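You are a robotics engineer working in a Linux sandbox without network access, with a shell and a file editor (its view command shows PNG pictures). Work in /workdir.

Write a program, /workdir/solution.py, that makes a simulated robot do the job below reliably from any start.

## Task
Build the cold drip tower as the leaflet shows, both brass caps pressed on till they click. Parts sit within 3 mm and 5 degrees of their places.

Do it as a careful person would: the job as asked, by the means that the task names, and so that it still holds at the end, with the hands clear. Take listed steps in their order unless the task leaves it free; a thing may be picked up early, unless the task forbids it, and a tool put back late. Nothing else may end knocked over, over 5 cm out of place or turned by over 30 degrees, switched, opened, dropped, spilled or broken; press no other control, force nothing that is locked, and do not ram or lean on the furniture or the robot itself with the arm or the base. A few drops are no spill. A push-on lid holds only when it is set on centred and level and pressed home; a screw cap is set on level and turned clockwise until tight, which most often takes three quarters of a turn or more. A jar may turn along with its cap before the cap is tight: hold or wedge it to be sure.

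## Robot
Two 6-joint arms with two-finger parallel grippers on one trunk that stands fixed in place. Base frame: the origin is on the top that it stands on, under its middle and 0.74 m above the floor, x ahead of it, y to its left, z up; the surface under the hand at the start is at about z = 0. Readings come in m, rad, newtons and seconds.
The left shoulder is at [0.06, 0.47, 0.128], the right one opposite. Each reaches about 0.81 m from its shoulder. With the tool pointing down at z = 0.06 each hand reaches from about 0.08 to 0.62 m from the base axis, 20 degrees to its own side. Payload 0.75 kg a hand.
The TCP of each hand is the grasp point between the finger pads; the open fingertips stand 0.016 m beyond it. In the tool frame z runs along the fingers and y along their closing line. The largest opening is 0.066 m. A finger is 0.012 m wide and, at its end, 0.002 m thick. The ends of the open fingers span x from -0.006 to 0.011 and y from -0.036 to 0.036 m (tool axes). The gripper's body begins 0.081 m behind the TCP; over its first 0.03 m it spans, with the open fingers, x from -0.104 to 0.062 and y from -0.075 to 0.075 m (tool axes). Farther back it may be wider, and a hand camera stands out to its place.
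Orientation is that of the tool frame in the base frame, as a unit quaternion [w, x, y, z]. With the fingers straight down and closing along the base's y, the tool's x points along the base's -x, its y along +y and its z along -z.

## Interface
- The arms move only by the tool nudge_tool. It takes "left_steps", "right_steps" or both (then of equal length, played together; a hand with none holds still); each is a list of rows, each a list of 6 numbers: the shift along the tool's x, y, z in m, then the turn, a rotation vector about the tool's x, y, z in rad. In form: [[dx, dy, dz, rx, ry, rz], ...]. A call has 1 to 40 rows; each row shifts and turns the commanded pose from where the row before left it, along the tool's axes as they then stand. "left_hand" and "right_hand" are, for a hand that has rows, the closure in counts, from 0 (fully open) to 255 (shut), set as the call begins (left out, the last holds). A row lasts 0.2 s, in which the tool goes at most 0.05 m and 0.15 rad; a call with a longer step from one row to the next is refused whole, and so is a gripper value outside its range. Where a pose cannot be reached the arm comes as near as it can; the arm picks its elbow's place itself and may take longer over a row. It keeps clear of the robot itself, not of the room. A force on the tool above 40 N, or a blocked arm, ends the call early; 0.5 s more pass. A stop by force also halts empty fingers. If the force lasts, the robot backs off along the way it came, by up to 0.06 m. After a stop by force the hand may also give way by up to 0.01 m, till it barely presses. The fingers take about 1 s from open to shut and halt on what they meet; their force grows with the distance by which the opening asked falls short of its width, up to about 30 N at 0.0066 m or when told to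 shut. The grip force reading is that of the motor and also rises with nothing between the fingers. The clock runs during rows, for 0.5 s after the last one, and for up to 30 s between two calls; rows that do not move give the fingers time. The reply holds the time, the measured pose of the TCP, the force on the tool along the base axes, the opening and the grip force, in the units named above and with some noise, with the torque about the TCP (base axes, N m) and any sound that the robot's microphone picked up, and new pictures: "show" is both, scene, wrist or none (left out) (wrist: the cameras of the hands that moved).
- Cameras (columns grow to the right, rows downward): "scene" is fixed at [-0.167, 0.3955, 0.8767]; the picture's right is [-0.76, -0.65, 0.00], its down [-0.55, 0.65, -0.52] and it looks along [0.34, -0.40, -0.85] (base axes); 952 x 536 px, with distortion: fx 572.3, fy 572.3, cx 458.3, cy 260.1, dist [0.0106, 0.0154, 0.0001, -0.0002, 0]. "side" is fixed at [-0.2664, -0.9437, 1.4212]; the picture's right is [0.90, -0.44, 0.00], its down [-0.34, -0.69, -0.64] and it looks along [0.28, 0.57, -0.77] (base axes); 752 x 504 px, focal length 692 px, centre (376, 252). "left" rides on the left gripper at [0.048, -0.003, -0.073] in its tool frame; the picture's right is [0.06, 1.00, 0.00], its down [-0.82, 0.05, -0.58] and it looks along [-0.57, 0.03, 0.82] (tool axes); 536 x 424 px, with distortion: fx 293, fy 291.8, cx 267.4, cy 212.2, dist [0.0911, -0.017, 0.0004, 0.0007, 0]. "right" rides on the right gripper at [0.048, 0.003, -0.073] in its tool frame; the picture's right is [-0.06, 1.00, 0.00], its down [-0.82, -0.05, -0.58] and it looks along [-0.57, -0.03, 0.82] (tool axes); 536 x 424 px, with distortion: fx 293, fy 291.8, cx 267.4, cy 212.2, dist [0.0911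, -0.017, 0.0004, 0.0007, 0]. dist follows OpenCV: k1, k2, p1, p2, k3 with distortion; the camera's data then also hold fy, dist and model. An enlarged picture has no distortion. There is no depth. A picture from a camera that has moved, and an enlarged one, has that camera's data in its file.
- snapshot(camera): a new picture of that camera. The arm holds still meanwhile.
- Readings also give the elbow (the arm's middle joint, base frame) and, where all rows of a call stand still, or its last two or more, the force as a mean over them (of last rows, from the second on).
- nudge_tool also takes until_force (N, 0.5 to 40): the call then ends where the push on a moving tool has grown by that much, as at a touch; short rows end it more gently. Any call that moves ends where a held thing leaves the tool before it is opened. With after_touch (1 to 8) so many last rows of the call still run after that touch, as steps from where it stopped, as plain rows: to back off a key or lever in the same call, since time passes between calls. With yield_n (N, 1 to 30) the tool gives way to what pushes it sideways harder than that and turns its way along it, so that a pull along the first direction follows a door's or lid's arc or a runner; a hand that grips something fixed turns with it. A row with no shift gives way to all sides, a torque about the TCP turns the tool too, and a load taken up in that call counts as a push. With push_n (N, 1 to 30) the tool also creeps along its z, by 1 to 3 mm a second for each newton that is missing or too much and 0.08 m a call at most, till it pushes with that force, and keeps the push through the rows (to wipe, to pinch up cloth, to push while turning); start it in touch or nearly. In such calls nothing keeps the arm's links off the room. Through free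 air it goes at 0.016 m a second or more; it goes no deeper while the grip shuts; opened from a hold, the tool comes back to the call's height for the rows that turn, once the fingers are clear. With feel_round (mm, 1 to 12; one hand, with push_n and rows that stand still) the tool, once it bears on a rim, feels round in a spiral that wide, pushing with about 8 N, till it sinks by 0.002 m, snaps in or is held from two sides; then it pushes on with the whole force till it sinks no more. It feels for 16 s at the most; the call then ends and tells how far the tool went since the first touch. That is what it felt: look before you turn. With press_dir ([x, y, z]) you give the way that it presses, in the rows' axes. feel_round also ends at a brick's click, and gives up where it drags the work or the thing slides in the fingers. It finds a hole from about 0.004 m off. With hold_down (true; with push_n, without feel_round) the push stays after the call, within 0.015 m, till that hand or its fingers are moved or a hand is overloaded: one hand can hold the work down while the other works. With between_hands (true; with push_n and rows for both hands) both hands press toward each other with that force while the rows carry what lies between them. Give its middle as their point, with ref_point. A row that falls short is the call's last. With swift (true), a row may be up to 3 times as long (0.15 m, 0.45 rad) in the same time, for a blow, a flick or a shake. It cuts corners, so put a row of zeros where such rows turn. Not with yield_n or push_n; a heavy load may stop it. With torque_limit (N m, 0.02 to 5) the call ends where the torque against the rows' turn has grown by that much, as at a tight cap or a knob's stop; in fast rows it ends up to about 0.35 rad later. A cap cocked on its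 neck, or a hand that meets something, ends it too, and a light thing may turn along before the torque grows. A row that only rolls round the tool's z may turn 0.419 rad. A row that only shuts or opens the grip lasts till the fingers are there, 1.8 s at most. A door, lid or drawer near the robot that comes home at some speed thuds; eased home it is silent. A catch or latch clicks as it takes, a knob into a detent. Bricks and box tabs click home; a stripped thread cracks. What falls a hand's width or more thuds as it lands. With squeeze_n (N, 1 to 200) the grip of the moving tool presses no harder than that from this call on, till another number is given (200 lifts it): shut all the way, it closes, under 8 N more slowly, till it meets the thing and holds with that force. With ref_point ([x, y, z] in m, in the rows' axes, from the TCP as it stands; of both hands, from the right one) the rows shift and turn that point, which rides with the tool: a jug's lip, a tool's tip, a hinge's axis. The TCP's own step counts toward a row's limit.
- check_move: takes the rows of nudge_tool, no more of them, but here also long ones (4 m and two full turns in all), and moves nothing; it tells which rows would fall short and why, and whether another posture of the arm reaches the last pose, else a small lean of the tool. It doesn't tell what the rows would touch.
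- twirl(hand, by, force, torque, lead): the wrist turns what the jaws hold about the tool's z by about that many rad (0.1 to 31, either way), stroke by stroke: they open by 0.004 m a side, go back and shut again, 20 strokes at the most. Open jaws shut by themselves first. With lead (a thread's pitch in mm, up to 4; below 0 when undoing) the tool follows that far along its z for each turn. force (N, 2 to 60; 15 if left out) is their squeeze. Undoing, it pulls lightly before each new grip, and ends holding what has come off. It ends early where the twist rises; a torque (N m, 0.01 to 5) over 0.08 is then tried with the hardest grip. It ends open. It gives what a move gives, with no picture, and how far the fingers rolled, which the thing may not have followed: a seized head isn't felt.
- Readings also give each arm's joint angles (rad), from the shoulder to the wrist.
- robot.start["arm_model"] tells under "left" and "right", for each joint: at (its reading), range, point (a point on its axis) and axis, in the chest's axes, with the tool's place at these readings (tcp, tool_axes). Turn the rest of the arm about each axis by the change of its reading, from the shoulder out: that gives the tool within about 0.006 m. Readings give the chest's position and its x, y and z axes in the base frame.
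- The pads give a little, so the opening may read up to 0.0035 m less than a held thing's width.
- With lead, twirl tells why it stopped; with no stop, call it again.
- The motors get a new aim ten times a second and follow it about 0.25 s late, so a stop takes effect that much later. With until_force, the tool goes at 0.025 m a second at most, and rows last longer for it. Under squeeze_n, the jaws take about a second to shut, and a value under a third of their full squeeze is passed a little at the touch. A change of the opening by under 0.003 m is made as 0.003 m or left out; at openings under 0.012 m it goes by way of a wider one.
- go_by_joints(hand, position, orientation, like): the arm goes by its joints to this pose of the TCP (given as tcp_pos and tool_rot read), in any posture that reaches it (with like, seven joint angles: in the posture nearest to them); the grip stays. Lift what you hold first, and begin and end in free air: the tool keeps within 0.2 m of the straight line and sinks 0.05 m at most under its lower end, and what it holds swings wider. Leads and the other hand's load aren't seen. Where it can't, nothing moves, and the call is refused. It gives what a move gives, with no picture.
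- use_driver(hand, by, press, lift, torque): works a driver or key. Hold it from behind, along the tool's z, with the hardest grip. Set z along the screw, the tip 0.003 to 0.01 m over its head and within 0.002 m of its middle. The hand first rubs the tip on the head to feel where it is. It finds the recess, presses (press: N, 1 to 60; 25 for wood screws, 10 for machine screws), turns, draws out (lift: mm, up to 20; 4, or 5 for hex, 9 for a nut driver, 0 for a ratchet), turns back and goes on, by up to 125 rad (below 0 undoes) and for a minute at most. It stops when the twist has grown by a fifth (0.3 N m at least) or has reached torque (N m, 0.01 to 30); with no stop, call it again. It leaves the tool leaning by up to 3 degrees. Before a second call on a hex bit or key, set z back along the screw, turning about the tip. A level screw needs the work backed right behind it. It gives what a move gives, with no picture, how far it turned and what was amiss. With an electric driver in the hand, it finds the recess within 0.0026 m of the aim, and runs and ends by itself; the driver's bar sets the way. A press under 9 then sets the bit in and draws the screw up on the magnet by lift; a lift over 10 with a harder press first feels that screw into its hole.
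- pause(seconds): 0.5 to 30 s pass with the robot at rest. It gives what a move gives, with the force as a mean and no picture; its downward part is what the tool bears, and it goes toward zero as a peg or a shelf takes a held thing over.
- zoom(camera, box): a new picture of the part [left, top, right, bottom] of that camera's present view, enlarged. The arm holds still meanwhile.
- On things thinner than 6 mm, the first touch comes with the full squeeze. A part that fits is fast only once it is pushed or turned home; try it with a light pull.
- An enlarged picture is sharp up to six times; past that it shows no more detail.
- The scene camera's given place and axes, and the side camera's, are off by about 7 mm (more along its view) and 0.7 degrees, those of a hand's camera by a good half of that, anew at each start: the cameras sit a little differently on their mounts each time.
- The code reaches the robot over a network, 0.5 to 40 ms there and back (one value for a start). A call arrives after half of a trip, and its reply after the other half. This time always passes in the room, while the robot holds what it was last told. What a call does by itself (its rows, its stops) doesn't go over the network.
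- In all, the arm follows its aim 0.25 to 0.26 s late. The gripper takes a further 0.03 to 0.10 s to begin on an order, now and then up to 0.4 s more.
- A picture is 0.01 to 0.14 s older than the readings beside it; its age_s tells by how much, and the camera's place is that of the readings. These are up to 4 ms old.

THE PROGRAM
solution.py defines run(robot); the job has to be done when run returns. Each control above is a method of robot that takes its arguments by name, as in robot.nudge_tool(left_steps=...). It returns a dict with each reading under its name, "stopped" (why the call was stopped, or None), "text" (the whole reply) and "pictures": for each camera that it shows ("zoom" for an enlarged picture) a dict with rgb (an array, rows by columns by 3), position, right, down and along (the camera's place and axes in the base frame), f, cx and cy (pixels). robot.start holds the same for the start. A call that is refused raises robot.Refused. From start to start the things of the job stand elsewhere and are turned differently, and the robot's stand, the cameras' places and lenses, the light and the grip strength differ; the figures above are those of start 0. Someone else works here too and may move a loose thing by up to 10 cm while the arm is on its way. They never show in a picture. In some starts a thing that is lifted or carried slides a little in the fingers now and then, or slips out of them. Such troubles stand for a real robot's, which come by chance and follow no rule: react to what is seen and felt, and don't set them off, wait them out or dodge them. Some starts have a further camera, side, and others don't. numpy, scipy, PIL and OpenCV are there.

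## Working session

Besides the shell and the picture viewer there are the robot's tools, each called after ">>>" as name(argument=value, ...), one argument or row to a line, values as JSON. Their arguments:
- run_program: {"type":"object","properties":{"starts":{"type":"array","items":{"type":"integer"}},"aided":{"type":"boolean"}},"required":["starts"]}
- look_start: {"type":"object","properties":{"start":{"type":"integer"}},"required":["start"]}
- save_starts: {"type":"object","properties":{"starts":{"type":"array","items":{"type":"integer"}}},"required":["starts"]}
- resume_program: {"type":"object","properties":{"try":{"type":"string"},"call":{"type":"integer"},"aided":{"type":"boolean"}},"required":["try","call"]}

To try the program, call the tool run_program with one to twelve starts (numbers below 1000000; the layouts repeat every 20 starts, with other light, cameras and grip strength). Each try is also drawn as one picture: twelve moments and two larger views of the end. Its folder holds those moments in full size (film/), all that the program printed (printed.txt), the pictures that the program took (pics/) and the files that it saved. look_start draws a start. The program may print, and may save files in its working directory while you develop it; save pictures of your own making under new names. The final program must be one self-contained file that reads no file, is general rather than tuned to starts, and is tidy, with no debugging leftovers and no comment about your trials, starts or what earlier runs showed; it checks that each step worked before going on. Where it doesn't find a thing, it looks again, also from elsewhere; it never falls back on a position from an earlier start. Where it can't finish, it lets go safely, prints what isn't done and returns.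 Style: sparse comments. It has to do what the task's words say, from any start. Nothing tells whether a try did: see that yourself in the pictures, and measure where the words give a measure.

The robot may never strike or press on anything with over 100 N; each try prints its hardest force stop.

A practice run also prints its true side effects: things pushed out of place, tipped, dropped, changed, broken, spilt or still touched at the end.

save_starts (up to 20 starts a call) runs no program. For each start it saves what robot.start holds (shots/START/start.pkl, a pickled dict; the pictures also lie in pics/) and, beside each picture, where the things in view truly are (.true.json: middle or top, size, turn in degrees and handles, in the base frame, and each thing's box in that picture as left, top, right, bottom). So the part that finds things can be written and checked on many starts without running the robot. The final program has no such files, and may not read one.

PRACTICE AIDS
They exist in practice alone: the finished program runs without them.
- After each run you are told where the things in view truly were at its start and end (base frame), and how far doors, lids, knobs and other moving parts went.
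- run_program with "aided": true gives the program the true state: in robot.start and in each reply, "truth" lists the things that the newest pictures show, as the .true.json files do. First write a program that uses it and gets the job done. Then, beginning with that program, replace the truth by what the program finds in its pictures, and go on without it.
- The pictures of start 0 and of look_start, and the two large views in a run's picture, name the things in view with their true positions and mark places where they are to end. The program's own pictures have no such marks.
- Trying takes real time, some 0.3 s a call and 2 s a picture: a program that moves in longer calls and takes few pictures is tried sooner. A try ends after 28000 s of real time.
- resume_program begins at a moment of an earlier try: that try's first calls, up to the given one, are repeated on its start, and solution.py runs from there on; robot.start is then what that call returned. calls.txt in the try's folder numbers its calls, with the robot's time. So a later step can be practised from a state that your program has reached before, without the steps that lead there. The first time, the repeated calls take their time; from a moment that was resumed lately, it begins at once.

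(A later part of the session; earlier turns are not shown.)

```bash
cd /workdir; cat dev/m1.py dev/m2.py
```

```text
"""Builds the cold drip tower with two arms, guided by the hand cameras."""
import contextlib
import functools
import itertools
import operator
import re

import cv2
import numpy as np
from scipy.sparse.csgraph import dijkstra
from scipy.spatial.transform import Rotation

MM = 1e-3
UP = np.array([0.0, 0.0, 1.0])
norm = np.linalg.norm
first = operator.itemgetter(0)


# Poses

def rot(v):
    return Rotation.from_rotvec(v).as_matrix()


def rotvec(R):
    return Rotation.from_matrix(R).as_rotvec()


def about(axis, angle):
    """Rotations about a coordinate axis, for an array of angles."""
    i, j = (axis + 1) % 3, (axis + 2) % 3
    R = np.zeros(np.shape(angle) + (3, 3))
    R[..., axis, axis] = 1
    R[..., i, i] = R[..., j, j] = np.cos(angle)
    R[..., j, i] = np.sin(angle)
    R[..., i, j] = -np.sin(angle)
    return R


def pose(p=(0, 0, 0), R=np.eye(3)):
    T = np.zeros(max(np.shape(p)[:-1], np.shape(R)[:-2], key=len) + (4, 4))
    T[..., :3, :3], T[..., :3, 3], T[..., 3, 3] = R, p, 1
    return T


def inv(T):
    R = np.swapaxes(T[..., :3, :3], -1, -2)
    return pose(-(R @ T[..., :3, 3:])[..., 0], R)


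def apply(T, X):
    if np.ndim(X) == 1:
        return T[..., :3, :3] @ X + T[..., :3, 3]
    return X @ np.swapaxes(T[..., :3, :3], -1, -2) + T[..., None, :3, 3]


def twist(v):
    v = np.asarray(v, float)
    return pose(v[..., :3], rot(v[..., 3:]))


def untwist(T):
    return np.concatenate([T[..., :3, 3], rotvec(T[..., :3, :3])], -1)


def adjoint(T):
    (x, y, z), R, A = T[:3, 3], T[:3, :3], np.zeros((6, 6))
    A[:3, :3] = A[3:, 3:] = R
    A[:3, 3:] = np.array([[0, -z, y], [z, 0, -x], [-y, x, 0]]) @ R
    return A


def shifted(T, d):
    return pose(T[..., :3, 3] + d, T[..., :3, :3])


def grid(*axes):
    return np.stack(np.meshgrid(*axes, indexing='ij'), -1).reshape(-1, len(axes))


def pointing(p, heading, tilt):
    """Tool pose with the fingers down, leaning towards the heading by tilt."""
    return pose(p, about(2, heading) @ about(1, np.pi - np.asarray(tilt)))


# Arm kinematics; side is -1 for the left arm and 1 for the right

SIDE = {'left': -1, 'right': 1}
UPPER, FORE, HAND = np.array([0.0596, 0, 0.3]), 0.3, 0.1997
AXES = (2, 1, 1, 2, 1, 2)


def shoulder(side):
    return np.array([0.06, -0.47 * side, 0.128])


def flange(side):
    return pose([0, 0, HAND], rot([0, -0.0008, 0.0008 * side]))


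def links(side, q):
    """Frames of the six joints and of the tool."""
    offsets = (shoulder(side), (0, 0, 0), UPPER, (0, 0, FORE), (0, 0, 0), (0, 0, 0))
    T, frames = np.eye(4), []
    for j, (axis, offset) in enumerate(zip(AXES, offsets)):
        T = T @ pose(offset, about(axis, q[..., j] * (side if axis == 2 else 1)))
        frames.append(T)
    return frames + [T @ flange(side)]


def forward(side, q):
    return links(side, q)[-1]


def inverse(side, T):
    """Joint angles for tool poses; NaN where they are out of reach."""
    T = T @ inv(flange(side))
    w = T[..., :3, 3] - shoulder(side)
    heading, a = np.arctan2(w[..., 1], w[..., 0]), norm(UPPER)
    c = ((w * w).sum(-1) - a * a - FORE ** 2) / (2 * a * FORE)
    bend, crook = np.arccos(np.where(abs(c) <= 1, c, np.nan)), np.arctan2(UPPER[0], UPPER[2])
    lift = np.arctan2(norm(w[..., :2], axis=-1), w[..., 2]) - np.arctan2(FORE * np.sin(bend), a + FORE * c) - crook
    M = np.swapaxes(about(2, heading) @ about(1, lift + bend + crook), -1, -2) @ T[..., :3, :3]
    return np.stack([side * heading, lift, bend + crook, side * np.arctan2(M[..., 1, 2], M[..., 0, 2]),
                     np.arccos(np.clip(M[..., 2, 2], -1, 1)), side * np.arctan2(M[..., 2, 1], -M[..., 2, 0])], -1)


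def jacobian(side, q):
    """Shift and turn of the tool, in base axes, for each joint."""
    frames = links(side, q)
    axes = np.array([F[:3, a] * (side if a == 2 else 1) for F, a in zip(frames, AXES)])
    levers = frames[-1][:3, 3] - np.array([F[:3, 3] for F in frames[:6]])
    return np.vstack([np.cross(axes, levers).T, axes.T])


def gap(A, B):
    """Shift and turn from pose A to pose B, in base axes."""
    return np.r_[B[:3, 3] - A[:3, 3], rotvec(B[:3, :3] @ A[:3, :3].T)]


def read_joints(hand, reply):
    """Joint angles that best agree with the rounded readings."""
    q = np.delete(np.array(reply[hand + '_joint angles']), 2)
    T = pose(reply[hand + '_tcp_pos'], Rotation.from_quat(np.roll(reply[hand + '_tool_rot'], -1)).as_matrix())
    w = np.repeat([12.0, 1.0], 3)
    J = jacobian(SIDE[hand], q) * w[:, None]
    return q + np.linalg.solve(J.T @ J + np.eye(6), J.T @ (gap(forward(SIDE[hand], q), T) * w))


# Shapes, given in mm from the middle of the underside

class Shape:
    """Turned and boxy solids with the edges that a camera sees of them."""

    def __init__(self, clear=False):
        self.clear = clear
        self.rings, self.walls, self.lines, self.rods, self.slabs = [], [], [], [], []
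        self.radius = self.height = 0

    def turned(self, profile, x=0, bore=0, floor=0, socket=0):
        profile, x, bore, floor = np.array(profile) * MM, x * MM, bore * MM, floor * MM
        self.rings += [(x, r, z) for r, z in profile]
        for (r0, z0), (r1, z1) in zip(profile, profile[1:]):
            if z1 > z0:
                self.rods.append((x, min(r0, r1), z0, z1, 1))
            if z1 > z0 + 3 * MM:
                self.walls.append((x, r0, z0, r1, z1))
        top = profile[-1, 1]
        self.rings += [(x, socket * MM, 0)] * bool(socket)
        if bore:
            self.rings += [(x, bore, top), (x, bore, 0)][:1 + (floor == 0)]
            self.rods.append((x, bore, floor, top, -1))
        self.radius, self.height = max(self.radius, abs(x) + profile[:, 0].max()), max(self.height, top)
        return self

    def slab(self, hx, hy, z0, z1, holes=()):
        hx, hy, z0, z1 = np.array([hx, hy, z0, z1]) * MM
        self.slabs.append((np.array([-hx, -hy, z0]), np.array([hx, hy, z1])))
        corners = [(hx, hy), (-hx, hy), (-hx, -hy), (hx, -hy)]
        for a, b in zip(corners, corners[1:] + corners[:1]):
            edges = [(a + (z0,), b + (z0,)), (a + (z1,), b + (z1,)), (a + (z0,), a + (z1,))]
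            self.lines += [e for e in edges if e not in self.lines]
        for x, r in np.array(holes).reshape(-1, 2) * MM:
            self.rings += [(x, r, z0), (x, r, z1)]
            self.rods.append((x, r, z0, z1, -1))
        self.radius, self.height = max(self.radius, np.hypot(hx, hy)), max(self.height, z1)
        return self

    @property
    def middle(self):
        return UP * self.height / 2

    @property
    def bulk(self):
        return np.hypot(self.radius, self.height / 2)

    @property
    def flip(self):
        return pose() if self.slabs else pose(2 * self.middle, about(0, np.pi))

    def skin(self):
        """Points along the edges and walls, and up the axis."""
        points = [self.outline(np.array(eye), 6 * MM)[0] for eye in ([9, 0, 0], [0, 9, 0])]
        return np.concatenate(points + [np.linspace([0, 0, 0], self.middle, 5)])

    def outline(self, eye, step):
        """Points on the edges as seen from eye, their directions and the number of their edge."""
        segments = list(self.lines)
        for x, r0, z0, r1, z1 in self.walls:
            d, r = np.hypot(eye[0] - x, eye[1]), r0 + (r1 - r0) * (eye[2] - z0) / (z1 - z0)
            if abs(r) < 0.97 * d:
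                for a in np.arctan2(eye[1], eye[0] - x) + np.array([1, -1]) * np.arccos(r / d):
                    c, s = np.cos(a), np.sin(a)
                    segments.append(((x + r0 * c, r0 * s, z0), (x + r1 * c, r1 * s, z1)))
        rings, segments = np.reshape(self.rings, (-1, 3)), np.reshape(segments, (-1, 2, 3))
        spans = segments[:, 1] - segments[:, 0]
        counts = np.r_[np.maximum(2 * np.pi * rings[:, 1] // step, 6), norm(spans, axis=1) // step + 1].astype(int)
        edge = np.repeat(np.arange(len(counts)), counts)
        t = (np.arange(len(edge)) - (np.cumsum(counts) - counts)[edge] + 0.5) / counts[edge]
        curved = edge < len(rings)
        (x, r, z), a, k = rings[edge[curved]].T, 2 * np.pi * t[curved], edge[~curved] - len(rings)
        points = np.r_[np.c_[x + r * np.cos(a), r * np.sin(a), z], segments[k, 0] + t[~curved, None] * spans[k]]
        return points, np.r_[np.c_[-np.sin(a), np.cos(a), 0 * a], spans[k] / norm(spans[k], axis=1)[:, None]], edge

    def hides(self, eye, X):
        ray = np.where(abs(X - eye) < 1e-9, 1e-9, X - eye)
        inside, skin = np.zeros(len(X)), 0.15 * MM
        for low, high in self.slabs:
            a, b = (low + skin - eye) / ray, (high - skin - eye) / ray
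            inside += np.maximum(0, np.maximum(a, b).min(1).clip(0, 1) - np.minimum(a, b).max(1).clip(0, 1))
        if self.rods:
            x, r, z0, z1, sign = np.array(self.rods).T[..., None]
            flat = ray[:, 0] ** 2 + ray[:, 1] ** 2
            mid = -(ray[:, 0] * (eye[0] - x) + ray[:, 1] * eye[1]) / flat
            half = np.sqrt(np.maximum(0, mid ** 2 - ((eye[0] - x) ** 2 + eye[1] ** 2 - (r - sign * skin) ** 2) / flat))
            a, b = (z0 + sign * skin - eye[2]) / ray[:, 2], (z1 - sign * skin - eye[2]) / ray[:, 2]
            enter, leave = np.maximum(np.minimum(a, b), mid - half), np.minimum(np.maximum(a, b), mid + half)
            inside += (sign * np.maximum(0, leave.clip(0, 1) - enter.clip(0, 1))).sum(0)
        return inside * norm(ray, axis=1) > 0.4 * MM

    def distance(self, X):
        """Distance of points from the solid, with its holes filled."""
        d = np.full(X.shape[:-1], 1.0)
        for low, high in self.slabs:
            out = np.maximum(low - X, X - high)
            d = np.minimum(d, norm(np.maximum(out, 0), axis=-1) + np.minimum(out.max(-1), 0))
        for x, r, z0, z1, sign in self.rods:
            if sign > 0:
                a, b = np.hypot(X[..., 0] - x, X[..., 1]) - r, np.maximum(z0 - X[..., 2], X[..., 2] - z1)
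                d = np.minimum(d, np.hypot(np.maximum(a, 0), np.maximum(b, 0)) + np.minimum(np.maximum(a, b), 0))
        return d


def pin(z, length):
    return [(4, z), (4, z + length - 1.8), (2.2, z + length)]


def lid(radius, plug, hole):
    return Shape().turned([(plug, 0), (plug, 6), (radius, 6), (radius, 12.5), (radius - 1.5, 14)], bore=hole)


SHAPES = {
    'base': Shape().slab(100, 50, 0, 14).slab(100, 50, 14, 20, [(0, 28.75)])
                   .turned(pin(20, 13), 72).turned(pin(20, 13), -72),
    'deck': Shape().slab(88, 28, 0, 10, [(0, 19.8), (72, 4.8), (-72, 4.8)]),
    'dark post': Shape().turned([(11, 0), (11, 84)] + pin(84, 23), socket=4.6),
    'pale post': Shape().turned([(11, 0), (11, 70)] + pin(70, 23), socket=4.6),
    'white lid': lid(23, 18, 7),
    'black lid': lid(24, 20.5, 5.5),
    'blue lid': lid(29, 25, 8),
    'cap': Shape().turned([(10, 0), (10, 16), (5, 22)], socket=4.6),
    'plunger': Shape().turned([(20.5, 0), (20.5, 3)] + pin(3, 51)),
    'needle': Shape().turned([(3.5, 0), (3.5, 8), (12, 8), (12, 12), (3, 12), (3, 68), (6.5, 68), (6.5, 80.2), (4.7, 82)]),
    'carafe': Shape(True).turned([(28, 0), (28, 42), (22, 53), (22, 60)], bore=19.5, floor=3),
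    'chamber': Shape().turned([(18, 0), (18, 12), (24, 12), (24, 54)]),
    'glass': Shape(True).turned([(18, 0), (18, 12), (21, 12), (29, 22), (29, 60)], bore=26.5, floor=22),
    'board': Shape().slab(134, 125, 0, 10),
    'ring': Shape().turned([(12, 0), (12, 10)]),
    'peg': Shape().turned(pin(0, 12)),
    'leaflet': Shape().slab(148.5, 210, 0, 1),
}
OPEN = 66 * MM
BODY = np.array([(x, y, -98, 23) for x in (-12, 12) for y in (-56, -28, 0, 28, 56)]
                + [(-82, 0, -104, 29), (-50, 0, -112, 23), (42, 0, -92, 24), (0, 0, -135, 40), (0, 0, -170, 40)]) * MM


def finger(opening, sign, back):
    """Corners of a finger's cross sections, at these distances behind its tip."""
    back = np.array(back)[:, None, None]
    corners = np.array([[8.5, 1.9, 16], [8.5, 0, 16], [-1.4, 0, 16], [-1.4, 1.9, 16]]) * MM + [0, opening / 2, 0]
    flare = np.array([[0.2, 0.44, 0], [0.2, 0.1, 0], [-0.37, 0.1, 0], [-0.37, 0.44, 0]])
    return (corners + np.minimum(back, 0.065) * flare - back * UP) * [1, sign, 1]


def arm_balls(frames):
    """Middles and radii of balls that cover an arm and the body of its hand."""
    shoulder_at, elbow, wrist = [frames[j][..., None, :3, 3] for j in (1, 2, 4)]
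    t = np.linspace(0, 1, 7)[:, None]
    middles = [apply(frames[-1], BODY[:, :3]), wrist + t * (elbow - wrist), elbow + t[1:3] * (shoulder_at - elbow)]
    return np.concatenate(middles, -2), np.r_[BODY[:, 3], np.full(9, 0.042)]


def finger_edges(opening):
    shape = Shape()
    for sign in (1, -1):
        tip, near, far = finger(opening, sign, [0, 2 * MM, 48 * MM])
        shape.lines += [(near[0], far[0]), (near[2], far[2]), (tip[1], tip[2])]
    shape.radius = 0.1
    return shape


def mount(side):
    axes = np.c_[[-0.06 * side, 1, 0.001], [-0.817, -0.049 * side, -0.575], [-0.574, -0.035 * side, 0.818]]
    return pose([0.048, 0.003 * side, -0.073], Rotation.from_matrix(axes).as_matrix())


# Pictures

OPPONENT = np.array([[0.33, 0.34, 0.33], [1.5, -1.5, 0], [0.5, 0.5, -1]], np.float32)
DIRECTIONS = 8
# Brightness, redness and blueness against the table top: mean and spread
TINTS = {
    'table': ([0.05, -0.005, -0.02], [0.3, 0.013, 0.04]), 'board': ([-0.21, 0.055, -0.02], [0.3, 0.017, 0.055]),
    'base': ([-0.55, 0.23, 0.03], [0.35, 0.04, 0.08]), 'deck': ([-0.7, 0.24, 0.01], [0.3, 0.035, 0.07]),
    'dark post': ([-1.28, 0.12, -0.03], [0.3, 0.05, 0.11]), 'pale post': ([-0.85, 0.035, -0.19], [0.35, 0.03, 0.11]),
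    'white lid': ([0.35, 0.01, 0.16], [0.17, 0.015, 0.03]), 'black lid': ([-0.75, 0.02, 0.33], [0.35, 0.02, 0.06]),
    'blue lid': ([-0.37, -0.12, 0.56], [0.5, 0.08, 0.13]), 'plunger': ([-0.1, 0.03, 0.23], [0.55, 0.02, 0.07]),
    'cap': ([-1.05, -0.13, -0.72], [0.45, 0.1, 0.25]), 'needle': ([-1.0, -0.12, -0.7], [0.55, 0.09, 0.27]),
    'carafe': ([-0.33, 0.01, 0.1], [0.18, 0.024, 0.055]), 'chamber': ([-0.74, 0.09, -0.24], [0.2, 0.03, 0.12]),
    'glass': ([-0.31, -0.09, 0.19], [0.23, 0.045, 0.08]),
}


class View:
    """A hand camera's picture, with the stance of both arms when it was taken."""

    def __init__(self, hand, picture, stance):
        self.hand, self.stance = hand, stance
        self.f, self.centre = picture['f'], np.array([picture['cx'], picture['cy']])
        self.rgb = np.ascontiguousarray(picture['rgb'])
        self.size = np.array(self.rgb.shape[1::-1])
        whole = np.ones(self.rgb.shape[:2], np.uint8)
        if 'dist' in picture:
            K, square = [np.array([[self.f, 0, picture['cx']], [0, fy, picture['cy']], [0, 0, 1]])
                         for fy in (picture['fy'], self.f)]
            maps = cv2.initUndistortRectifyMap(K, np.array(picture['dist'], float), None, square,
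                                               tuple(self.size), cv2.CV_32FC1)
            self.rgb, whole = cv2.remap(self.rgb, *maps, cv2.INTER_CUBIC), cv2.remap(whole, *maps, cv2.INTER_NEAREST)
        self.whole = cv2.erode(whole, np.ones((9, 9), np.uint8), borderType=cv2.BORDER_CONSTANT, borderValue=0) > 0
< truncated lines 351-382 >
...       mean, sd = np.float32(TINTS[name])
            density[name] = (1 + ((self.tint - mean) ** 2) @ sd ** -2 / 6) ** -4.5
        return density[kind] / (sum(density.values()) + 0.01)

    def peaks(self, u, n, reach):
        """Offsets and strengths of the three clearest edges across each outline point."""
        s, t = np.arange(-reach - 0.5, reach + 0.6, 0.5), n[:, ::-1] * [1, -1]
        line = u[:, None] + s[:, None] * n[:, None]
        g = sum(cv2.remap(self.slope, (line + k * t[:, None]).astype(np.float32), None, cv2.INTER_LINEAR) / 96
                for k in (-1.5, 0, 1.5))
        across, along = [norm(g[..., :3] * d[:, None, :1] + g[..., 3:] * d[:, None, 1:], axis=-1) for d in (n, t)]
        a, b, c = across[:, :-2], across[:, 1:-1], across[:, 2:]
        peak = (b > a) & (b >= c)
        offset = s[1:-1] + peak * 0.25 * (a - c) / np.minimum(a - 2 * b + c, -1e-6)
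        strength = peak * np.maximum(b - 1.5 * along[:, 1:-1], 0) / self.light[self.index(u)][:, None]
        best = np.argsort(-strength, axis=1)[:, :3]
        return np.take_along_axis(offset, best, 1), np.take_along_axis(strength, best, 1)

    def edge_maps(self):
        """How much an edge of each direction stands out near each pixel: roughly and closely."""
        if self.evidence is None:
            g = self.slope.astype(np.float32)
            xx, xy, yy = [cv2.GaussianBlur((a * b).sum(-1), (0, 0), 0.8) / (32.0 * self.light) ** 2
                          for a, b in ((g[..., :3], g[..., :3]), (g[..., :3], g[..., 3:]), (g[..., 3:], g[..., 3:]))]
            rough, close, half = [], [], tuple((self.size + 1) // 2)
            for angle in np.arange(DIRECTIONS) * 2 * np.pi / DIRECTIONS:
                lean = (xx - yy) / 2 * np.float32(np.cos(angle)) + xy * np.float32(np.sin(angle))
                e = np.maximum(np.sqrt(abs((xx + yy) / 2 + lean)) - np.sqrt(abs((xx + yy) / 2 - lean)), 0)
                e = self.whole * e / (e + 0.03)
                small = cv2.resize(e, half, interpolation=cv2.INTER_AREA)
                wide = cv2.GaussianBlur(cv2.dilate(small, np.ones((3, 3), np.uint8)), (0, 0), 1.2)
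                rough.append(wide - cv2.blur(wide, (15, 15)))
                close.append(e - cv2.resize(cv2.blur(small, (9, 9)), tuple(self.size)))
            self.evidence = [(127 * np.array(m)).astype(np.int8) for m in (rough, close)]
        return self.evidence


class Sight:
    """The outline of a thing as one view should show it."""

    def __init__(self, view, camera, thing, scene, spacing=5):
        self.view, self.thing, self.camera, self.pose = view, thing, camera, scene[thing]
        shape, seen = thing.shape, inv(camera) @ self.pose
        eye, middle = inv(seen)[:3, 3], apply(seen, shape.middle)
        self.range = norm(middle)
        X, D, edge = shape.outline(eye, spacing * max(self.range, 0.06) / view.f)
        Xc = apply(seen, X)
        pixel = view.index(view.project(Xc))
        keep = view.depth[pixel] * (4 * MM) > Xc[:, 2] + 12 * MM
        if thing.parent == view.hand:
            between = abs(apply(thing.origin, X)[:, 1]) < view.stance[view.hand].opening / 2 + MM
            keep |= view.whole[pixel] & between
        keep &= Xc[:, 2] > 0.02
        for other, T in scene.items():
            if keep.any() and (other is thing or not other.shape.clear) and other.kind != 'fingers':
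                c = apply(inv(camera) @ T, other.shape.middle)
                t = np.clip(c @ middle / self.range ** 2, 0, 1)
                if norm(c - t * middle) < other.shape.bulk + shape.bulk:
                    back = inv(T)
                    keep[keep] = ~other.shape.hides(apply(back, camera[:3, 3]), apply(back @ self.pose, X[keep]))
        self.X, self.edge, Xc = X[keep], edge[keep], Xc[keep]
        self.u = view.project(Xc)
        t = view.project(Xc + 1e-4 * D[keep] @ seen[:3, :3].T) - self.u
        self.n = t[:, ::-1] * [-1, 1] / (norm(t, axis=1, keepdims=True) + 1e-12)
        g = np.c_[self.n, -(self.n * Xc[:, :2]).sum(1) / Xc[:, 2]] / Xc[:, 2:] * view.f @ seen[:3, :3]
        self.J = np.c_[g, np.cross(self.X, g)]
        self.A, self.support = np.eye(6), 0

    def measure(self, reach):
        self.offsets, strength = self.view.peaks(self.u, self.n, reach)
        self.weights = strength ** 2 / (strength ** 2 + 0.025 ** 2)

    def pull(self, moved, blur):
        """Normal equations for the thing's twist. Each edge may be off as a whole."""
        error = self.offsets - (self.J @ moved)[:, None]
        p = self.weights * np.exp(-0.5 * (error / blur) ** 2)
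        self.support = p.max(1).mean()
        p = p / (p.sum(1, keepdims=True) + 0.15) / (0.3 + 0.5 * blur ** 2)
        A = np.c_[self.J, (p * error).sum(1) / (p.sum(1) + 1e-9)]
        weighted, edges = A * p.sum(1)[:, None], self.edge == np.unique(self.edge)[:, None]
        sums, bias = edges @ weighted, 0.25 ** 2 + (0.15 * MM * self.view.f / self.range) ** 2
        N = A.T @ weighted - sums.T @ (sums / (edges @ p.sum(1) + 1 / bias)[:, None])
        return N[:6, :6], N[:6, 6]

    def rate(self, moves, level, count):
        """Mean edge evidence along the outline, for each of these twists of the thing."""
        k = np.linspace(0, len(self.X) - 1, min(count, len(self.X))).astype(int)
        direction = np.round(np.arctan2(*self.n[k].T[::-1]) * DIRECTIONS / np.pi).astype(int) % DIRECTIONS
        rows, columns = self.view.index(self.moved(moves, self.X[k]), 2 - level)
        return self.view.edge_maps()[level][direction, rows, columns].mean(1) / 127

    def moved(self, moves, X):
        M = inv(self.camera) @ self.pose @ twist(moves)
        return self.view.project(apply(M.astype(np.float32), X.astype(np.float32)))


def search(sights, P, rng, tries=200, rounds=4, rate=Sight.rate):
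    """The change of the unknowns, within P, that lays the outlines on the pictures best, and its rating."""
    if not sights:
        return np.zeros(len(P)), 0
    weights = np.sqrt([len(s.X) for s in sights])
    weights, count = weights / weights.sum(), int(np.clip(300 / len(sights), 30, 120))
    G = np.vstack([np.linalg.qr(s.J, 'r') @ s.A * np.sqrt(w / len(s.X)) for w, s in zip(weights, sights)])
    values, vectors = np.linalg.eigh(G @ P @ G.T)
    pixels = np.sqrt(np.maximum(values[-9:], 1e-3))
    basis = P @ G.T @ vectors[:, -9:] / pixels
    z = rng.normal(size=(2 * tries, len(pixels))) * rng.uniform(0.3, 1.3, (2 * tries, 1))
    z[0] = 0
    for k in range(rounds):
        rating = weights @ [rate(s, z @ (s.A @ basis).T, int(k >= rounds / 2), count) for s in sights]
        order = np.argsort(0.002 * (z ** 2).sum(1) - rating)
        top = z[order[:max(24 >> k, 4)]]
        z = top[np.arange(tries) % len(top)]
        stride = 0.4 * (1 + pixels[-1] * 0.7 ** k) ** rng.uniform(size=(tries, 1))
        z[len(top):] += (rng.normal(size=z.shape) / np.hypot(2, pixels / stride))[len(top):]
    return basis @ top[0], rating[order[0]]


# What is known of the arms and the things, as one Gaussian

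class Thing:
    """Its pose is a small twist away from origin, on its parent: a thing, a hand's name or None."""

    def __init__(self, kind, shape=None):
        self.kind, self.shape = kind, shape or SHAPES[kind]
        self.parent, self.origin = None, np.eye(4)


class Stance:
    def __init__(self, q, opening, key):
        self.q, self.opening, self.key = q, opening, key


def spread(shift, turn):
    return np.diag(np.r_[np.broadcast_to(shift, 3) * MM, np.radians(np.broadcast_to(turn, 3))] ** 2)


LOCAL = spread(0.4, 0.07)
STAGES = (5, 2.2), (3, 1.2), (2, 0.8)


class Belief:
    def __init__(self):
        self.span, self.things = {}, []
        self.x, self.prior, self.P = np.zeros(0), np.zeros(0), np.zeros((0, 0))
        self.rng = np.random.default_rng(0)
        for hand in SIDE:
            sd = np.tile(np.repeat([0.7 * MM, 0.0012], 3), (6, 1))
            sd[0] = np.repeat([4 * MM, 0.007], 3)
            sd[range(6), np.add(AXES, 3)] = [0.01, 0.01, 0.01, 0.04, 0.04, 0.04]
            self.put((hand, 'links'), np.diag(np.r_[sd.ravel(), 0.008, 0.008, 0.008] ** 2))
            self.put((hand, 'mount'), spread([3, 3, 5], 0.3))
            self.put(hand, LOCAL)

    def put(self, key, cov):
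        """Adds a group of unknowns, or begins anew with it."""
        if key not in self.span:
            self.span[key] = np.arange(len(cov)) + len(self.x)
            self.x, self.prior, self.P = [np.pad(a, (0, len(cov))) for a in (self.x, self.prior, self.P)]
        i = self.span[key]
        self.x[i] = self.prior[i] = self.P[i] = self.P[:, i] = 0
        self.P[np.ix_(i, i)] = cov

    def drop(self, key):
        keep = np.ones(len(self.x), bool)
        keep[self.span.pop(key)] = False
        self.x, self.prior, self.P = self.x[keep], self.prior[keep], self.P[np.ix_(keep, keep)]
        self.span = {k: np.cumsum(keep)[i] - 1 for k, i in self.span.items()}

    def loosen(self, key, cov, keep=1.0):
        i = self.span[key]
        self.x[i] *= keep
        self.prior[i] *= keep
        self.P[i] *= keep
        self.P[:, i] *= keep
        self.P[np.ix_(i, i)] += cov

    def set(self, thing, origin, cov, parent=None):
        thing.origin, thing.parent = origin, parent
        self.put(thing, cov)
        if thing not in self.things:
            self.things.append(thing)

    def forget(self, thing):
        self.things.remove(thing)
        self.drop(thing)

    def corrected(self, key, T, W):
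        T, W = T @ twist(self.x[self.span[key]]), W.copy()
        W[:, self.span[key]] = adjoint(T)
        return T, W

    def chain(self, hand, q):
        """True frames of the joints and the tool at these readings, and the loads that bend the links."""
        side, x = SIDE[hand], self.x[self.span[hand, 'links']]
        ideal, errors = links(side, q), twist(x[:36].reshape(6, 6))
        T, frames, loads = np.eye(4), [], []
        for j, axis in enumerate(AXES):
            step = inv(ideal[j - 1]) @ ideal[j] if j else ideal[0]
            frames.append(T @ pose(step[..., :3, 3]) @ errors[j])
            T = frames[j] @ pose(R=step[..., :3, :3])
            if j in (2, 3, 4):
                lever, hinge = ideal[5 if j > 2 else 2][..., :3, 2], ideal[j][..., :3, axis]
                loads.append(lever[..., 0] * hinge[..., 1] - lever[..., 1] * hinge[..., 0])
                T = T @ pose(R=about(axis, x[34 + j] * loads[-1]))
        return frames + [T @ flange(side)], loads

    def tool(self, hand, q):
        return self.chain(hand, q)[0][-1] @ twist(self.x[self.span[hand]])

    def solve(self, hand, T):
        """The readings at which the tool truly has these poses."""
        side, x = SIDE[hand], self.x[self.span[hand, 'links']]
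        offsets = x[:36].reshape(6, 6)[range(6), np.add(AXES, 3)] * np.where(np.equal(AXES, 2), side, 1)
        q = inverse(side, T) - offsets
        for _ in range(3):
            q = inverse(side, forward(side, q + offsets) @ inv(self.tool(hand, q)) @ T) - offsets
        return q

    def posed(self, hand, stance):
        """True pose of the tool, and how it moves with each unknown."""
        (frames, loads), i = self.chain(hand, stance.q), self.span[hand, 'links']
        W = np.zeros((6, len(self.x)))
        W[:, i[:36]] = np.hstack([adjoint(T) for T in frames[:6]])
        W[:, i[36:]] = W[:, i[[6 * j + 3 + AXES[j] for j in (2, 3, 4)]]] * loads
        return self.corrected(stance.key, frames[-1], W)

    def frames(self, view):
        """Poses of the view's camera and of all things at its time, each with its derivatives."""
        found = {hand: self.posed(hand, s) for hand, s in view.stance.items()}
        found[None] = np.eye(4), np.zeros((6, len(self.x)))
        for thing in sorted(self.things, key=lambda t: isinstance(t.parent, Thing)):
            T, W = found[thing.parent]
            found[thing] = self.corrected(thing, T @ thing.origin, W)
        T, W = found[view.hand]
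        return self.corrected((view.hand, 'mount'), T @ mount(SIDE[view.hand]), W), found

    def where(self, thing):
        """Pose of a thing in the base frame, or in the tool's if it is held."""
        T = thing.origin @ twist(self.x[self.span[thing]])
        return self.where(thing.parent) @ T if isinstance(thing.parent, Thing) else T

    def cover(self, view):
        camera, solids = self.frames(view)[0][0], []
        ball = apply(pose(R=about(2, np.arange(8) * np.pi / 4)), np.array([1.0, 0, 0]))
        for hand, stance in view.stance.items():
            frames = [inv(camera) @ T for T in self.chain(hand, stance.q)[0]]
            for sign in (1, -1):
                cuts = apply(frames[-1], finger(stance.opening, sign, np.linspace(0, 0.1, 11)))
                solids += list(np.concatenate([cuts[:-1], cuts[1:]], 1))
            if hand != view.hand:
                solids += [middle + 1.15 * radius * ball for middle, radius in zip(*arm_balls(frames))]
        view.blank(solids)

    def sights(self, views, things, spacing=5, least=12):
        result = []
        for view in views:
            (camera, W), found = self.frames(view)
            scene = {thing: found[thing][0] for thing in self.things}
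            for thing in things:
                c = apply(inv(camera) @ scene[thing], thing.shape.middle)
                margin = view.size / 2 + view.f * thing.shape.bulk / max(c[2] - thing.shape.bulk, 0.01)
                if norm(c) < 0.65 and (abs(view.project(c) - view.size / 2) < margin).all():
                    sight = Sight(view, camera, thing, scene, spacing)
                    sight.A = adjoint(inv(sight.pose)) @ (found[thing][1] - W)
                    result += [sight] * (len(sight.X) >= least)
        return result

    def shake(self, sights, P, **effort):
        move, rating = search(sights, P, self.rng, **effort)
        self.x = self.x + move
        return rating

    def fit(self, views, things, stages=STAGES):
        """Fits everything to the edges in these views; returns the covariance and the sights."""
        P, sights = self.P, []
        for reach, blur in stages:
            sights, start = self.sights(views, things), self.x
            for sight in sights:
                sight.measure(reach)
            for _ in range(3 * bool(sights)):
                pulls = [s.pull(s.A @ (self.x - start), blur) for s in sights]
                trust = np.clip([(s.support - 0.15) / 0.15 for s in sights], 0, 1)
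                A = np.vstack([s.A for s in sights])
                H = A.T @ np.vstack([w * N @ s.A for w, s, (N, _) in zip(trust, sights, pulls)])
                g = A.T @ np.concatenate([w * b for w, (_, b) in zip(trust, pulls)])
                P = np.linalg.solve(np.eye(len(g)) + self.P @ H, self.P)
                self.x = self.prior + P @ (g + H @ (self.x - self.prior))
        return (P + P.T) / 2, sights

    def accept(self, P):
        self.prior, self.P = self.x.copy(), P
```

```bash
cd /workdir; cat dev/m3.py dev/m4.py
```

```text
# Finding the things

CLEARNESS = {'carafe': 0.12, 'pale post': 0.18, 'board': 0.17, 'base': 0.17, 'deck': 0.22, 'dark post': 0.24,
             'chamber': 0.26, 'glass': 0.29, 'needle': 0.29}
SURE, LIKELY = 0.75, 0.45
CELL = 6 * MM
FIELD = np.arange(0.0, 0.56, CELL), np.arange(-0.6, 0.6, CELL), np.array([6, 16, 28, 42, 58, 76, 96]) * MM


def rests(shape):
    """The ways in which a shape may rest, with its middle over the origin."""
    if shape.slabs:
        turns = list(about(2, np.arange(12) * np.pi / 12))
    else:
        turns = [np.eye(3), about(0, np.pi)]
        if shape.height > shape.radius:
            turns += list(about(2, np.arange(10) * np.pi / 5) @ about(1, np.pi / 2))
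    poses = [pose(-R @ shape.middle, R) for R in turns]
    return [shifted(T, UP * (5 * MM - apply(T, shape.skin)[:, 2].min())) for T in poses]


def votes(shape, maps, voxels):
    """For each way to rest, how well the colours fit the shape at each place on the table."""
    total = sum(likeness[pixel] * weight for likeness, (pixel, weight) in zip(maps, voxels))
    volume = (total / (sum(weight for _, weight in voxels) + 0.3)).reshape([len(axis) for axis in FIELD])
    near = np.arange(-np.ceil(shape.bulk / CELL) - 3, np.ceil(shape.bulk / CELL) + 4) * CELL
    heat = []
    for T in rests(shape):
        d = shape.distance(apply(inv(T), grid(near, near, FIELD[2]))).reshape(len(near), len(near), -1)
        inside, around = d < 3 * MM, (d > 8 * MM) & (d < 20 * MM) & (d < 3 * MM).any((0, 1))
        kernel = (inside / inside.sum() - 0.7 * around / around.sum()).astype(np.float32)
        heat.append(sum(cv2.filter2D(volume[..., k], -1, kernel[..., k], borderType=cv2.BORDER_CONSTANT)
                        for k in np.flatnonzero(inside.any((0, 1)))))
    return np.array(heat)


def facing(stages, spot):
    """The nearest stages that have this spot in view."""
    stages = sorted(stages, key=lambda s: norm(s[1][:3, 3] - spot))
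    return [s for s in stages if s[0].whole[s[0].index(s[0].project(apply(inv(s[1]), spot)))]][:9]


class World(Belief):
    def __init__(self):
        super().__init__()
        self.white = {}

    def calibrate(self, hand, views):
        """Takes the table's colour and the camera's place on the hand from its own pictures."""
        view = views[0]
        rgb = np.sort([v.rgb for v in views], axis=0)[-3]
        still = View(hand, dict(rgb=rgb, f=view.f, cx=view.centre[0], cy=view.centre[1]), view.stance)
        still.whole, still.depth = view.whole, view.depth
        fingers = Thing('fingers', finger_edges(view.stance[hand].opening))
        self.set(fingers, np.eye(4), spread(0.05, 0.05), hand)
        self.shake(self.sights([still], [fingers]), self.P, tries=1500, rounds=6)
        self.accept(self.fit([still], [fingers])[0])
        self.forget(fingers)
        for view in views:
            self.cover(view)
        pixels = np.concatenate([view.rgb[::6, ::6][view.free[::6, ::6]] for view in views]).astype(float)
        pixels = pixels[np.argsort(pixels.sum(1))]
        self.white[hand] = np.median(pixels[len(pixels) // 2:len(pixels) * 9 // 10], axis=0)

    def register(self, base, views):
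        """Finds the base and the arms' errors together, first by colour and then by edges."""
        spots = grid(np.arange(-120, 121, 16), np.arange(-72, 73, 16), [20]) * MM
        inside = (abs(spots[:, :2]) < [0.1, 0.05]).all(1) & (norm(spots[:, :2], axis=1) > 0.027)
        weights = np.where(inside, 1 / inside.sum(), -1 / (~inside).sum())
        maps = {v: cv2.GaussianBlur((v.likeness('base', self.white[v.hand]) - 0.5) * v.free[::2, ::2], (0, 0), 2)
                for v in views}

        def patch(sight, moves, *_):
            return maps[sight.view][sight.view.index(sight.moved(moves, spots), 2)] @ weights

        found = []
        for yaw in (0, np.pi / 2):
            self.x = self.prior.copy()
            self.set(base, pose([0.27, 0, 0], about(2, yaw)), spread([70, 70, 0], [0, 0, 35]))
            rating = self.shake(self.sights(views, [base], 12, 5), self.P, tries=400, rounds=8, rate=patch)
            found.append((rating, self.x.copy(), self.where(base)))
        _, self.x, T = max(found, key=first)
        self.set(base, T, spread([20, 20, 0], [0, 0, 8]))
        self.shake(self.sights(views, [base], 12, 5), self.P / 4, rounds=6, rate=patch)
        self.shake(self.sights(views, [base]), self.P / 16, tries=300, rounds=6)
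        P, sights = self.fit(views, [base], ((8, 3.5),) + STAGES)
        if len(sights) < 4 or np.percentile([s.support for s in sights], 25) < 0.45:
            self.x = self.prior.copy()
            return False
        self.accept(P)
        return True

    def voxels(self, views, level=0):
        """Pixels and weights, for each view, of a grid over this level."""
        points, result = (grid(*FIELD) + UP * level).astype(np.float32), []
        for view in views:
            X = apply(inv(self.frames(view)[0][0]).astype(np.float32), points)
            u = view.project(X)
            weight = (view.free[view.index(u)] & (X[:, 2] > 0.03)) / (1 + ((X * X).sum(1) / 0.1) ** 2)
            result.append((tuple(i.astype(np.int16) for i in view.index(u, 2)), weight))
        return level, result

    def stages(self, thing, views):
        """For each view: the camera, the poses of the other things and the likeness to the thing's colour."""
        return [(view, camera, {t: found[t][0] for t in self.things}, view.likeness(thing.kind, self.white[view.hand]))
                for view in views for (camera, _), found in [self.frames(view)]]

    def match(self, thing, T, stages, cov, rounds=2, **effort):
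        """Refines a guess at a thing's pose by its edges, with the rest held; rates it by edges and colour."""
        for k in range(rounds):
            sights = [Sight(view, camera, thing, {**scene, thing: T}) for view, camera, scene, _ in stages]
            sights = sorted((s for s in sights if len(s.X) >= 10), key=lambda s: -len(s.X))[:7]
            move, rating = search(sights, cov / 6 ** k, self.rng, **effort)
            T = T @ twist(move)
        inner, colours = apply(T, 0.88 * thing.shape.skin + 0.12 * thing.shape.middle), [[0]]
        for view, camera, _, likeness in stages:
            u = view.project(apply(inv(camera), inner))
            colours.append(likeness[view.index(u[view.free[view.index(u)]], 2)])
        rating *= np.concatenate(colours).mean() * (0.8 if T[2, 2] < -0.7 else 1) * (len(sights) > 1)
        return rating / CLEARNESS.get(thing.kind, 0.33), T

    def air(self, thing, T):
        """Distance of the thing from the nearest other one or the table; below zero where it reaches in."""
        gaps = [apply(T, thing.shape.skin)[:, 2].min()]
        for other in self.things:
            if other.parent not in SIDE and other is not thing and not ('post' in thing.kind and other.kind == 'peg'):
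                between = inv(self.where(other)) @ T
                gaps += [other.shape.distance(apply(between, thing.shape.skin)).min(),
                         thing.shape.distance(apply(inv(between), other.shape.skin)).min()]
        return min(gaps)

    def find(self, thing, views, voxels, allowed=None):
        """Looks for a thing all over a level; returns how well it was seen, about 1 for well, and its pose."""
        shape, stages, (level, pixels) = thing.shape, self.stages(thing, views), voxels
        heat = votes(shape, [stage[3] for stage in stages], pixels)
        cells = grid(*FIELD[:2], [level]).reshape(*heat.shape[1:], 3)
        heat *= allowed(cells) if allowed else 1
        for other in self.things:
            if other.kind in (thing.kind, 'leaflet'):
                heat[:, other.shape.distance(apply(inv(self.where(other)), cells + UP * 0.02)) < 15 * MM] = 0
        cov, best = spread([9, 6, 5], [3, 3, 8]) if shape.slabs else spread([6, 6, 5], [12, 12, 0]), (0, None)
        for _ in range(5):
            spot = cells[np.unravel_index(heat.max(0).argmax(), heat.shape[1:])]
            close, nearest = norm(cells - spot, axis=-1) < 0.6 * shape.bulk + CELL, facing(stages, spot)
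            ranks = heat[:, close].max(1)
            guesses = [self.match(thing, shifted(T, cells[close][k]), nearest[:6], cov, 1, tries=100)
                       for T, rank, k in zip(rests(shape), ranks, heat[:, close].argmax(1))
                       if rank > max(0.7 * ranks.max(), 0.05)]
            guesses = [T for _, T in sorted(guesses, key=first, reverse=True)[:2]]
            for T in guesses + [T @ shape.flip for T in guesses[:1]]:
                rating, T = self.match(thing, T, nearest, cov / 2, 3)
                best = max(best, (rating * np.interp(abs(self.air(thing, T)), [3 * MM, 10 * MM], [1, 0]), T), key=first)
            if best[0] > SURE and thing.kind != 'board':
                break
            heat[:, close] = 0
        return best

    def probe(self, thing, views, T):
        """Like find, for a thing that may have fallen onto this seat."""
        stages, cov = facing(self.stages(thing, views), T[:3, 3]), spread([4, 4, 5], [10, 10, 3])
        return max((self.match(thing, shifted(guess, UP * height), stages, cov, 3)
                    for guess in (T, T @ thing.shape.flip) for height in (0, 8 * MM, 20 * MM)), key=first)


# Planning

# Width, heights of the fingertips on the part, and how far behind the tips it is held, in mm
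GRIPS = {
    'carafe': (56, (20, 28), 9), 'chamber': (48, (24, 34), 9), 'glass': (58, (30, 40), 9),
    'white lid': (46, (5,), 4), 'black lid': (48, (6.3,), 4), 'blue lid': (58, (6.3,), 4),
    'dark post': (22, (52, 66), 8), 'pale post': (22, (40, 52), 8), 'deck': (56, (2,), 4),
    'plunger': (8, (43.5,), 5), 'needle': (13, (68,), 5), 'cap': (20, (4,), 6),
}
# Further heights, for a part that lies in a tight spot
SPARE = {'dark post': (4, 28), 'pale post': (4, 22), 'plunger': (14, 29), 'needle': (18, 36, 52),
         'carafe': (4,), 'chamber': (13, 43), 'glass': (22, 49)}
TILTS = np.array([-1.9, -1.6, -1.3, -0.9, -0.5, -0.25, 0, 0.25, 0.5, 0.7, 0.9, 1.05, 1.2, 1.35, 1.6, 1.9])
LOWEST = np.array([-1.1, -1.75, 0.3, -2.9, 0.25, -2.9])
HIGHEST = np.array([1.31, 1.17, 2.9, 2.9, 1.9, 2.9])
BACK, RISE = 70 * MM, 40 * MM
FIXTURES = [(Shape().turned([(114, 0), (114, 86), (78, 86), (78, 190)]), pose(shoulder(side) * [1, 1, 0]))
            for side in (-1, 1)]
FIXTURES += [(Shape().turned([(65, 0), (65, 90)]), pose()),
             (Shape().turned([(42, 0), (42, 700)]), pose(R=about(1, -0.2)))]


def grips(kind):
    """Poses of the tool on a part, each with a cost."""
    _, heights, depth = GRIPS[kind]
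    shifts = (0, -14, 14, -26, 26, -44, 44, -62, 62) if kind == 'deck' else (0,)
    tilt, height, shift = grid(TILTS, heights + SPARE.get(kind, ()), shifts).T
    pad = np.c_[3.5 + 3 * np.sin(tilt), 0 * tilt, np.full(len(tilt), 16 - depth)] * MM
    G = pointing(np.outer(shift * MM, [1, 0, 0]), 0, tilt) @ pose(-pad)
    tips = apply(G, finger(0, 1, [0])[0])[..., 2].min(1)
    cost = 0.8 * (tilt - 0.5) ** 2 + abs(shift) / 25 + 5 * (~np.isin(height, heights) | (abs(shift) > 30))
    return shifted(G, np.outer(height * MM - tips, UP)), cost


def spins(thing, T):
    """The poses in which the thing looks just as it does in T."""
    if thing.shape.slabs:
        return T @ pose(R=about(2, np.array([0, np.pi])))
    return T @ pose(R=about(2, np.arctan2(T[2, 1], T[2, 0]) + np.arange(24) * np.pi / 12))


def gaping(kind):
    return min(GRIPS[kind][0] * MM + 16 * MM, OPEN)


def backed(T, distances):
    return T[..., None, :, :] @ pose(-np.outer(distances, UP))


def raised(T, heights):
    return pose(np.outer(heights, UP)) @ T[..., None, :, :]


def strain(q):
    """Cost of postures near the limits or with a twisted forearm; infinite beyond them."""
    edge = np.minimum(q - LOWEST, HIGHEST - q)
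    cost = (np.maximum(0, 1 - edge / [0.1, 0.1, 0.45, 0.3, 0.4, 0.3]) ** 2).sum(-1)
    return np.where((edge >= 0).all(-1), 1.5 * cost + 0.12 * q[..., 3] ** 2 + 0.04 * q[..., 5] ** 2, np.inf)


class Planner(World):
    floor = 0
    # Postures of the arms at which this step went wrong before
    shunned = ()

    def balls(self, hand, q, opening, load=None):
        """Balls that cover the arm, the fingers and a load, given as a thing and its pose in the hand."""
        frames, back = self.chain(hand, q)[0], np.array([0, 5, 11, 19, 29, 41, 54, 68, 82]) * MM
        cuts = np.concatenate([finger(opening, sign, back) for sign in (1, -1)])
        local = np.concatenate([cuts, (cuts[:, :1] + cuts[:, 3:]) / 2], 1).reshape(-1, 3)
        radii = np.repeat(np.tile(0.1 * back, 2), 5)
        if load:
            skin = load[0].shape.skin
            skin = apply(load[1], skin[np.linspace(0, len(skin) - 1, min(len(skin), 90)).astype(int)])
            local, radii = np.r_[local, skin], np.r_[radii, np.full(len(skin), 2 * MM)]
        middles, sizes = arm_balls(frames)
        return np.concatenate([apply(frames[-1], local), middles], -2), np.r_[radii, sizes + 4 * MM]

    def room(self, middles, radii, skip=None, others=None):
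        """Free space round each ball, up to 40 mm; others are the balls of the other arm."""
        points, radii = middles.reshape(-1, 3), np.broadcast_to(radii, middles.shape[:-1]).ravel()
        d = np.minimum(np.minimum(points[:, 2] - self.floor, 0.66 - points[:, 0]) - radii, 0.04)
        solids = [(t.shape, self.where(t)) for t in self.things if t.parent not in SIDE and t is not skip]
        for shape, T in solids + FIXTURES:
            middle = apply(T, shape.middle)
            near = np.flatnonzero((points[:, 2] - radii < apply(T, shape.skin)[:, 2].max() + 0.04)
                                  & (abs(points[:, 1] - middle[1]) < shape.bulk + 0.09))
            d[near] = np.minimum(d[near], shape.distance(apply(inv(T), points[near])) - radii[near])
        if others is not None:
            for middle, radius in zip(*others):
                d = np.minimum(d, norm(points - middle, axis=1) - radii - radius - 15 * MM)
        return d.reshape(middles.shape[:-1])

    def toll(self, hand, T, opening, load=None, skip=None, others=None):
        """Cost of each series of tool poses; infinite where the arm cannot follow it freely."""
        q = self.solve(hand, T)
        cost = strain(q).max(-1)
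        cost[~(abs(np.diff(q, axis=-2)).max((-1, -2), initial=0) < 0.7)] = np.inf
        for postures in self.shunned:
            cost += 6 * np.fmax(0, 1 - norm(q - postures[hand], axis=-1).min(-1) / 0.35)
        good = np.isfinite(cost)
        if good.any():
            d = self.room(*self.balls(hand, q[good], opening, load), skip, others).min(-2)
            tight = np.maximum(0, 1 - d / (14 * MM)) ** 2
            cost[good] += np.where(d.min(-1) > -0.6 * MM, 0.08 * tight.sum(-1) + 2 * tight[:, -24:].max(-1), np.inf)
        return cost

    def pick_toll(self, hand, thing, T):
        toll = self.toll(hand, backed(T, [0, BACK / 4, BACK / 2, BACK]), gaping(thing.kind), skip=thing)
        good = np.isfinite(toll)
        toll[good] += self.toll(hand, raised(T[good], [RISE / 2, RISE, 1.5 * RISE]), GRIPS[thing.kind][0] * MM, skip=thing)
        return toll / 2 + 3 * T[..., 2, 1] ** 2

    def place_toll(self, hand, thing, T, entry):
        width = GRIPS[thing.kind][0] * MM
        toll = self.toll(hand, raised(T, np.linspace(0, entry + RISE, 4)), width, skip=thing)
        good = np.isfinite(toll)
        toll[good] += self.toll(hand, backed(T[good], [0, BACK / 3, BACK]), min(width + 12 * MM, OPEN), skip=thing)
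        return toll / 2

    def grasp(self, thing, start, end, entry=0):
        """The cheapest way to take the thing in one pose and set it down in another: cost, hand and grip."""
        G, extra = grips(thing.kind)
        picks, options = spins(thing, start)[:, None] @ G, []
        for hand in SIDE:
            pick = self.pick_toll(hand, thing, picks)
            cost = extra + pick.min(0)
            good = np.isfinite(cost)
            cost[good] += self.place_toll(hand, thing, spins(thing, end)[:, None] @ G[good], entry).min(0)
            best = cost.argmin()
            options.append((cost[best], hand, inv(start) @ picks[pick[:, best].argmin(), best]))
        return min(options, key=first)

    def havens(self, thing):
        """Free places on the table and the boards, as poses in which the thing rests there."""
        ways = [T for T in rests(thing.shape) if abs(T[2, 2] - 0.5 * (thing.kind != 'needle')) < 0.6]
        for _ in range(1500):
            level, T = self.rng.choice([0, 10 * MM]), ways[self.rng.integers(len(ways)) * self.rng.integers(2)]
            T = shifted(T, [self.rng.uniform(0.12, 0.42), self.rng.normal(0, 0.15), level - 5 * MM])
            skin = apply(T, thing.shape.skin)
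            if (self.room(skin + UP * 25 * MM, 0, thing).min() > 20 * MM
                    and self.room(skin * [1, 1, 0] + UP * (level + 2 * MM), 0, thing).max() < 3 * MM
                    and self.air(thing, shifted(T, UP * 25 * MM)) > 20 * MM):
                yield T

    def stopover(self, thing, seat, entry):
        """A free place from which the thing can go to its seat, after the way to put it there."""
        options = []
        for T in itertools.islice(self.havens(thing), 120):
            cost, hand, G = self.grasp(thing, self.where(thing), T)
            cost += self.grasp(thing, T, seat, entry)[0] if np.isfinite(cost) else 0
            options.append((cost + 1 - T[2, 2], hand, G, T))
            if np.isfinite([option[0] for option in options]).sum() > 5:
                break
        return min(options, key=first, default=(np.inf,))

    def lookout(self, hand, target, others, side):
        """Joint angles from which this hand's camera sees the target past the other arm; side rates its bearings."""
        heading, tilt, reach = grid(np.arange(24) * np.pi / 12, (0.1, 0.35, 0.6, 0.85), (0.17, 0.22, 0.28, 0.35)).T
        camera = mount(SIDE[hand])
        T = pointing(target, heading, tilt) @ pose(-apply(camera, np.outer(reach, [0, -0.25, 0.97])))
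        eye = (T @ camera)[:, :3, 3]
        ray = (eye - target) / reach[:, None]
        cost = self.toll(hand, T[:, None], OPEN, others=others)
        line = target + ray[:, None] * np.linspace(0.045, 0.16, 9)[:, None]
        blocked = np.maximum(0, 1 - self.room(line, 0, others=(others[0], others[1] - 15 * MM)).min(1) / 0.022)
        cost += 3 * blocked + 10 * reach + 4 * (ray[:, 2] - 0.55) ** 2 + side(ray[:, :2] / norm(ray[:, :2], axis=1)[:, None])
        return self.solve(hand, T[cost.argmin()]) if np.isfinite(cost.min()) else None

    def route(self, hand, start, goal, opening, load, others):
        """A free way through joint space, as a list of postures, or None."""
        def clear(q):
            return self.room(*self.balls(hand, q, opening, load), others=others)

        ends = np.array([start, goal])
        drifts = np.r_[np.zeros((3, 2)), self.rng.normal(0, 0.035, (20, 2))]
        moves = pose(np.c_[drifts, np.r_[0.04, 0.09, 0.16, self.rng.uniform(0.04, 0.24, 20)]])
        lifts = self.solve(hand, moves @ self.tool(hand, ends)[:, None]).reshape(-1, 6)
        mixed = start + (goal - start) * self.rng.uniform(size=(40, 1)) + self.rng.normal(0, 0.25, (40, 6))
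        mixed[:, 1] -= self.rng.uniform(0, 0.7, 40)
        nodes = np.r_[lifts, [rest_posture(hand)], mixed]
        nodes = nodes[np.isfinite(strain(nodes))]
        nodes = np.r_[ends, nodes[clear(nodes).min(-1) > 0.022]]
        spots, given = self.balls(hand, nodes, opening)[0][:, ::12], clear(ends)
        lengths = norm(spots[:, None] - spots, axis=-1).max(-1) + 0.08 * norm(nodes[:, None] - nodes, axis=-1) + 0.03
        passed = set()
        for _ in range(400):
            before, way = dijkstra(lengths, indices=1, return_predecessors=True)[1], [0]
            if before[0] < 0:
                return None
            while way[-1] != 1:
                way.append(before[way[-1]])
            for a, b in zip(way, way[1:]):
                if (a, b) not in passed:
                    t = np.linspace(0, 1, int(lengths[a, b] / 0.015) + 2)[:, None]
                    need = np.full((len(t), given.shape[1]), 0.02)
                    for end, along in ((a, t), (b, 1 - t)):
                        need = np.minimum(need, given[end] - 3 * MM + 0.15 * along * lengths[a, b]) if end < 2 else need
                    if (clear(nodes[a] + t * (nodes[b] - nodes[a])) < need).any():
                        lengths[a, b] = lengths[b, a] = 0
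                        break
                    passed.add((a, b))
            else:
                return nodes[way]
        return None


def rest_posture(hand):
    side = SIDE[hand]
    return inverse(side, pointing([0.26, -0.33 * side, 0.26], 0.6 * side, 0.1))
```

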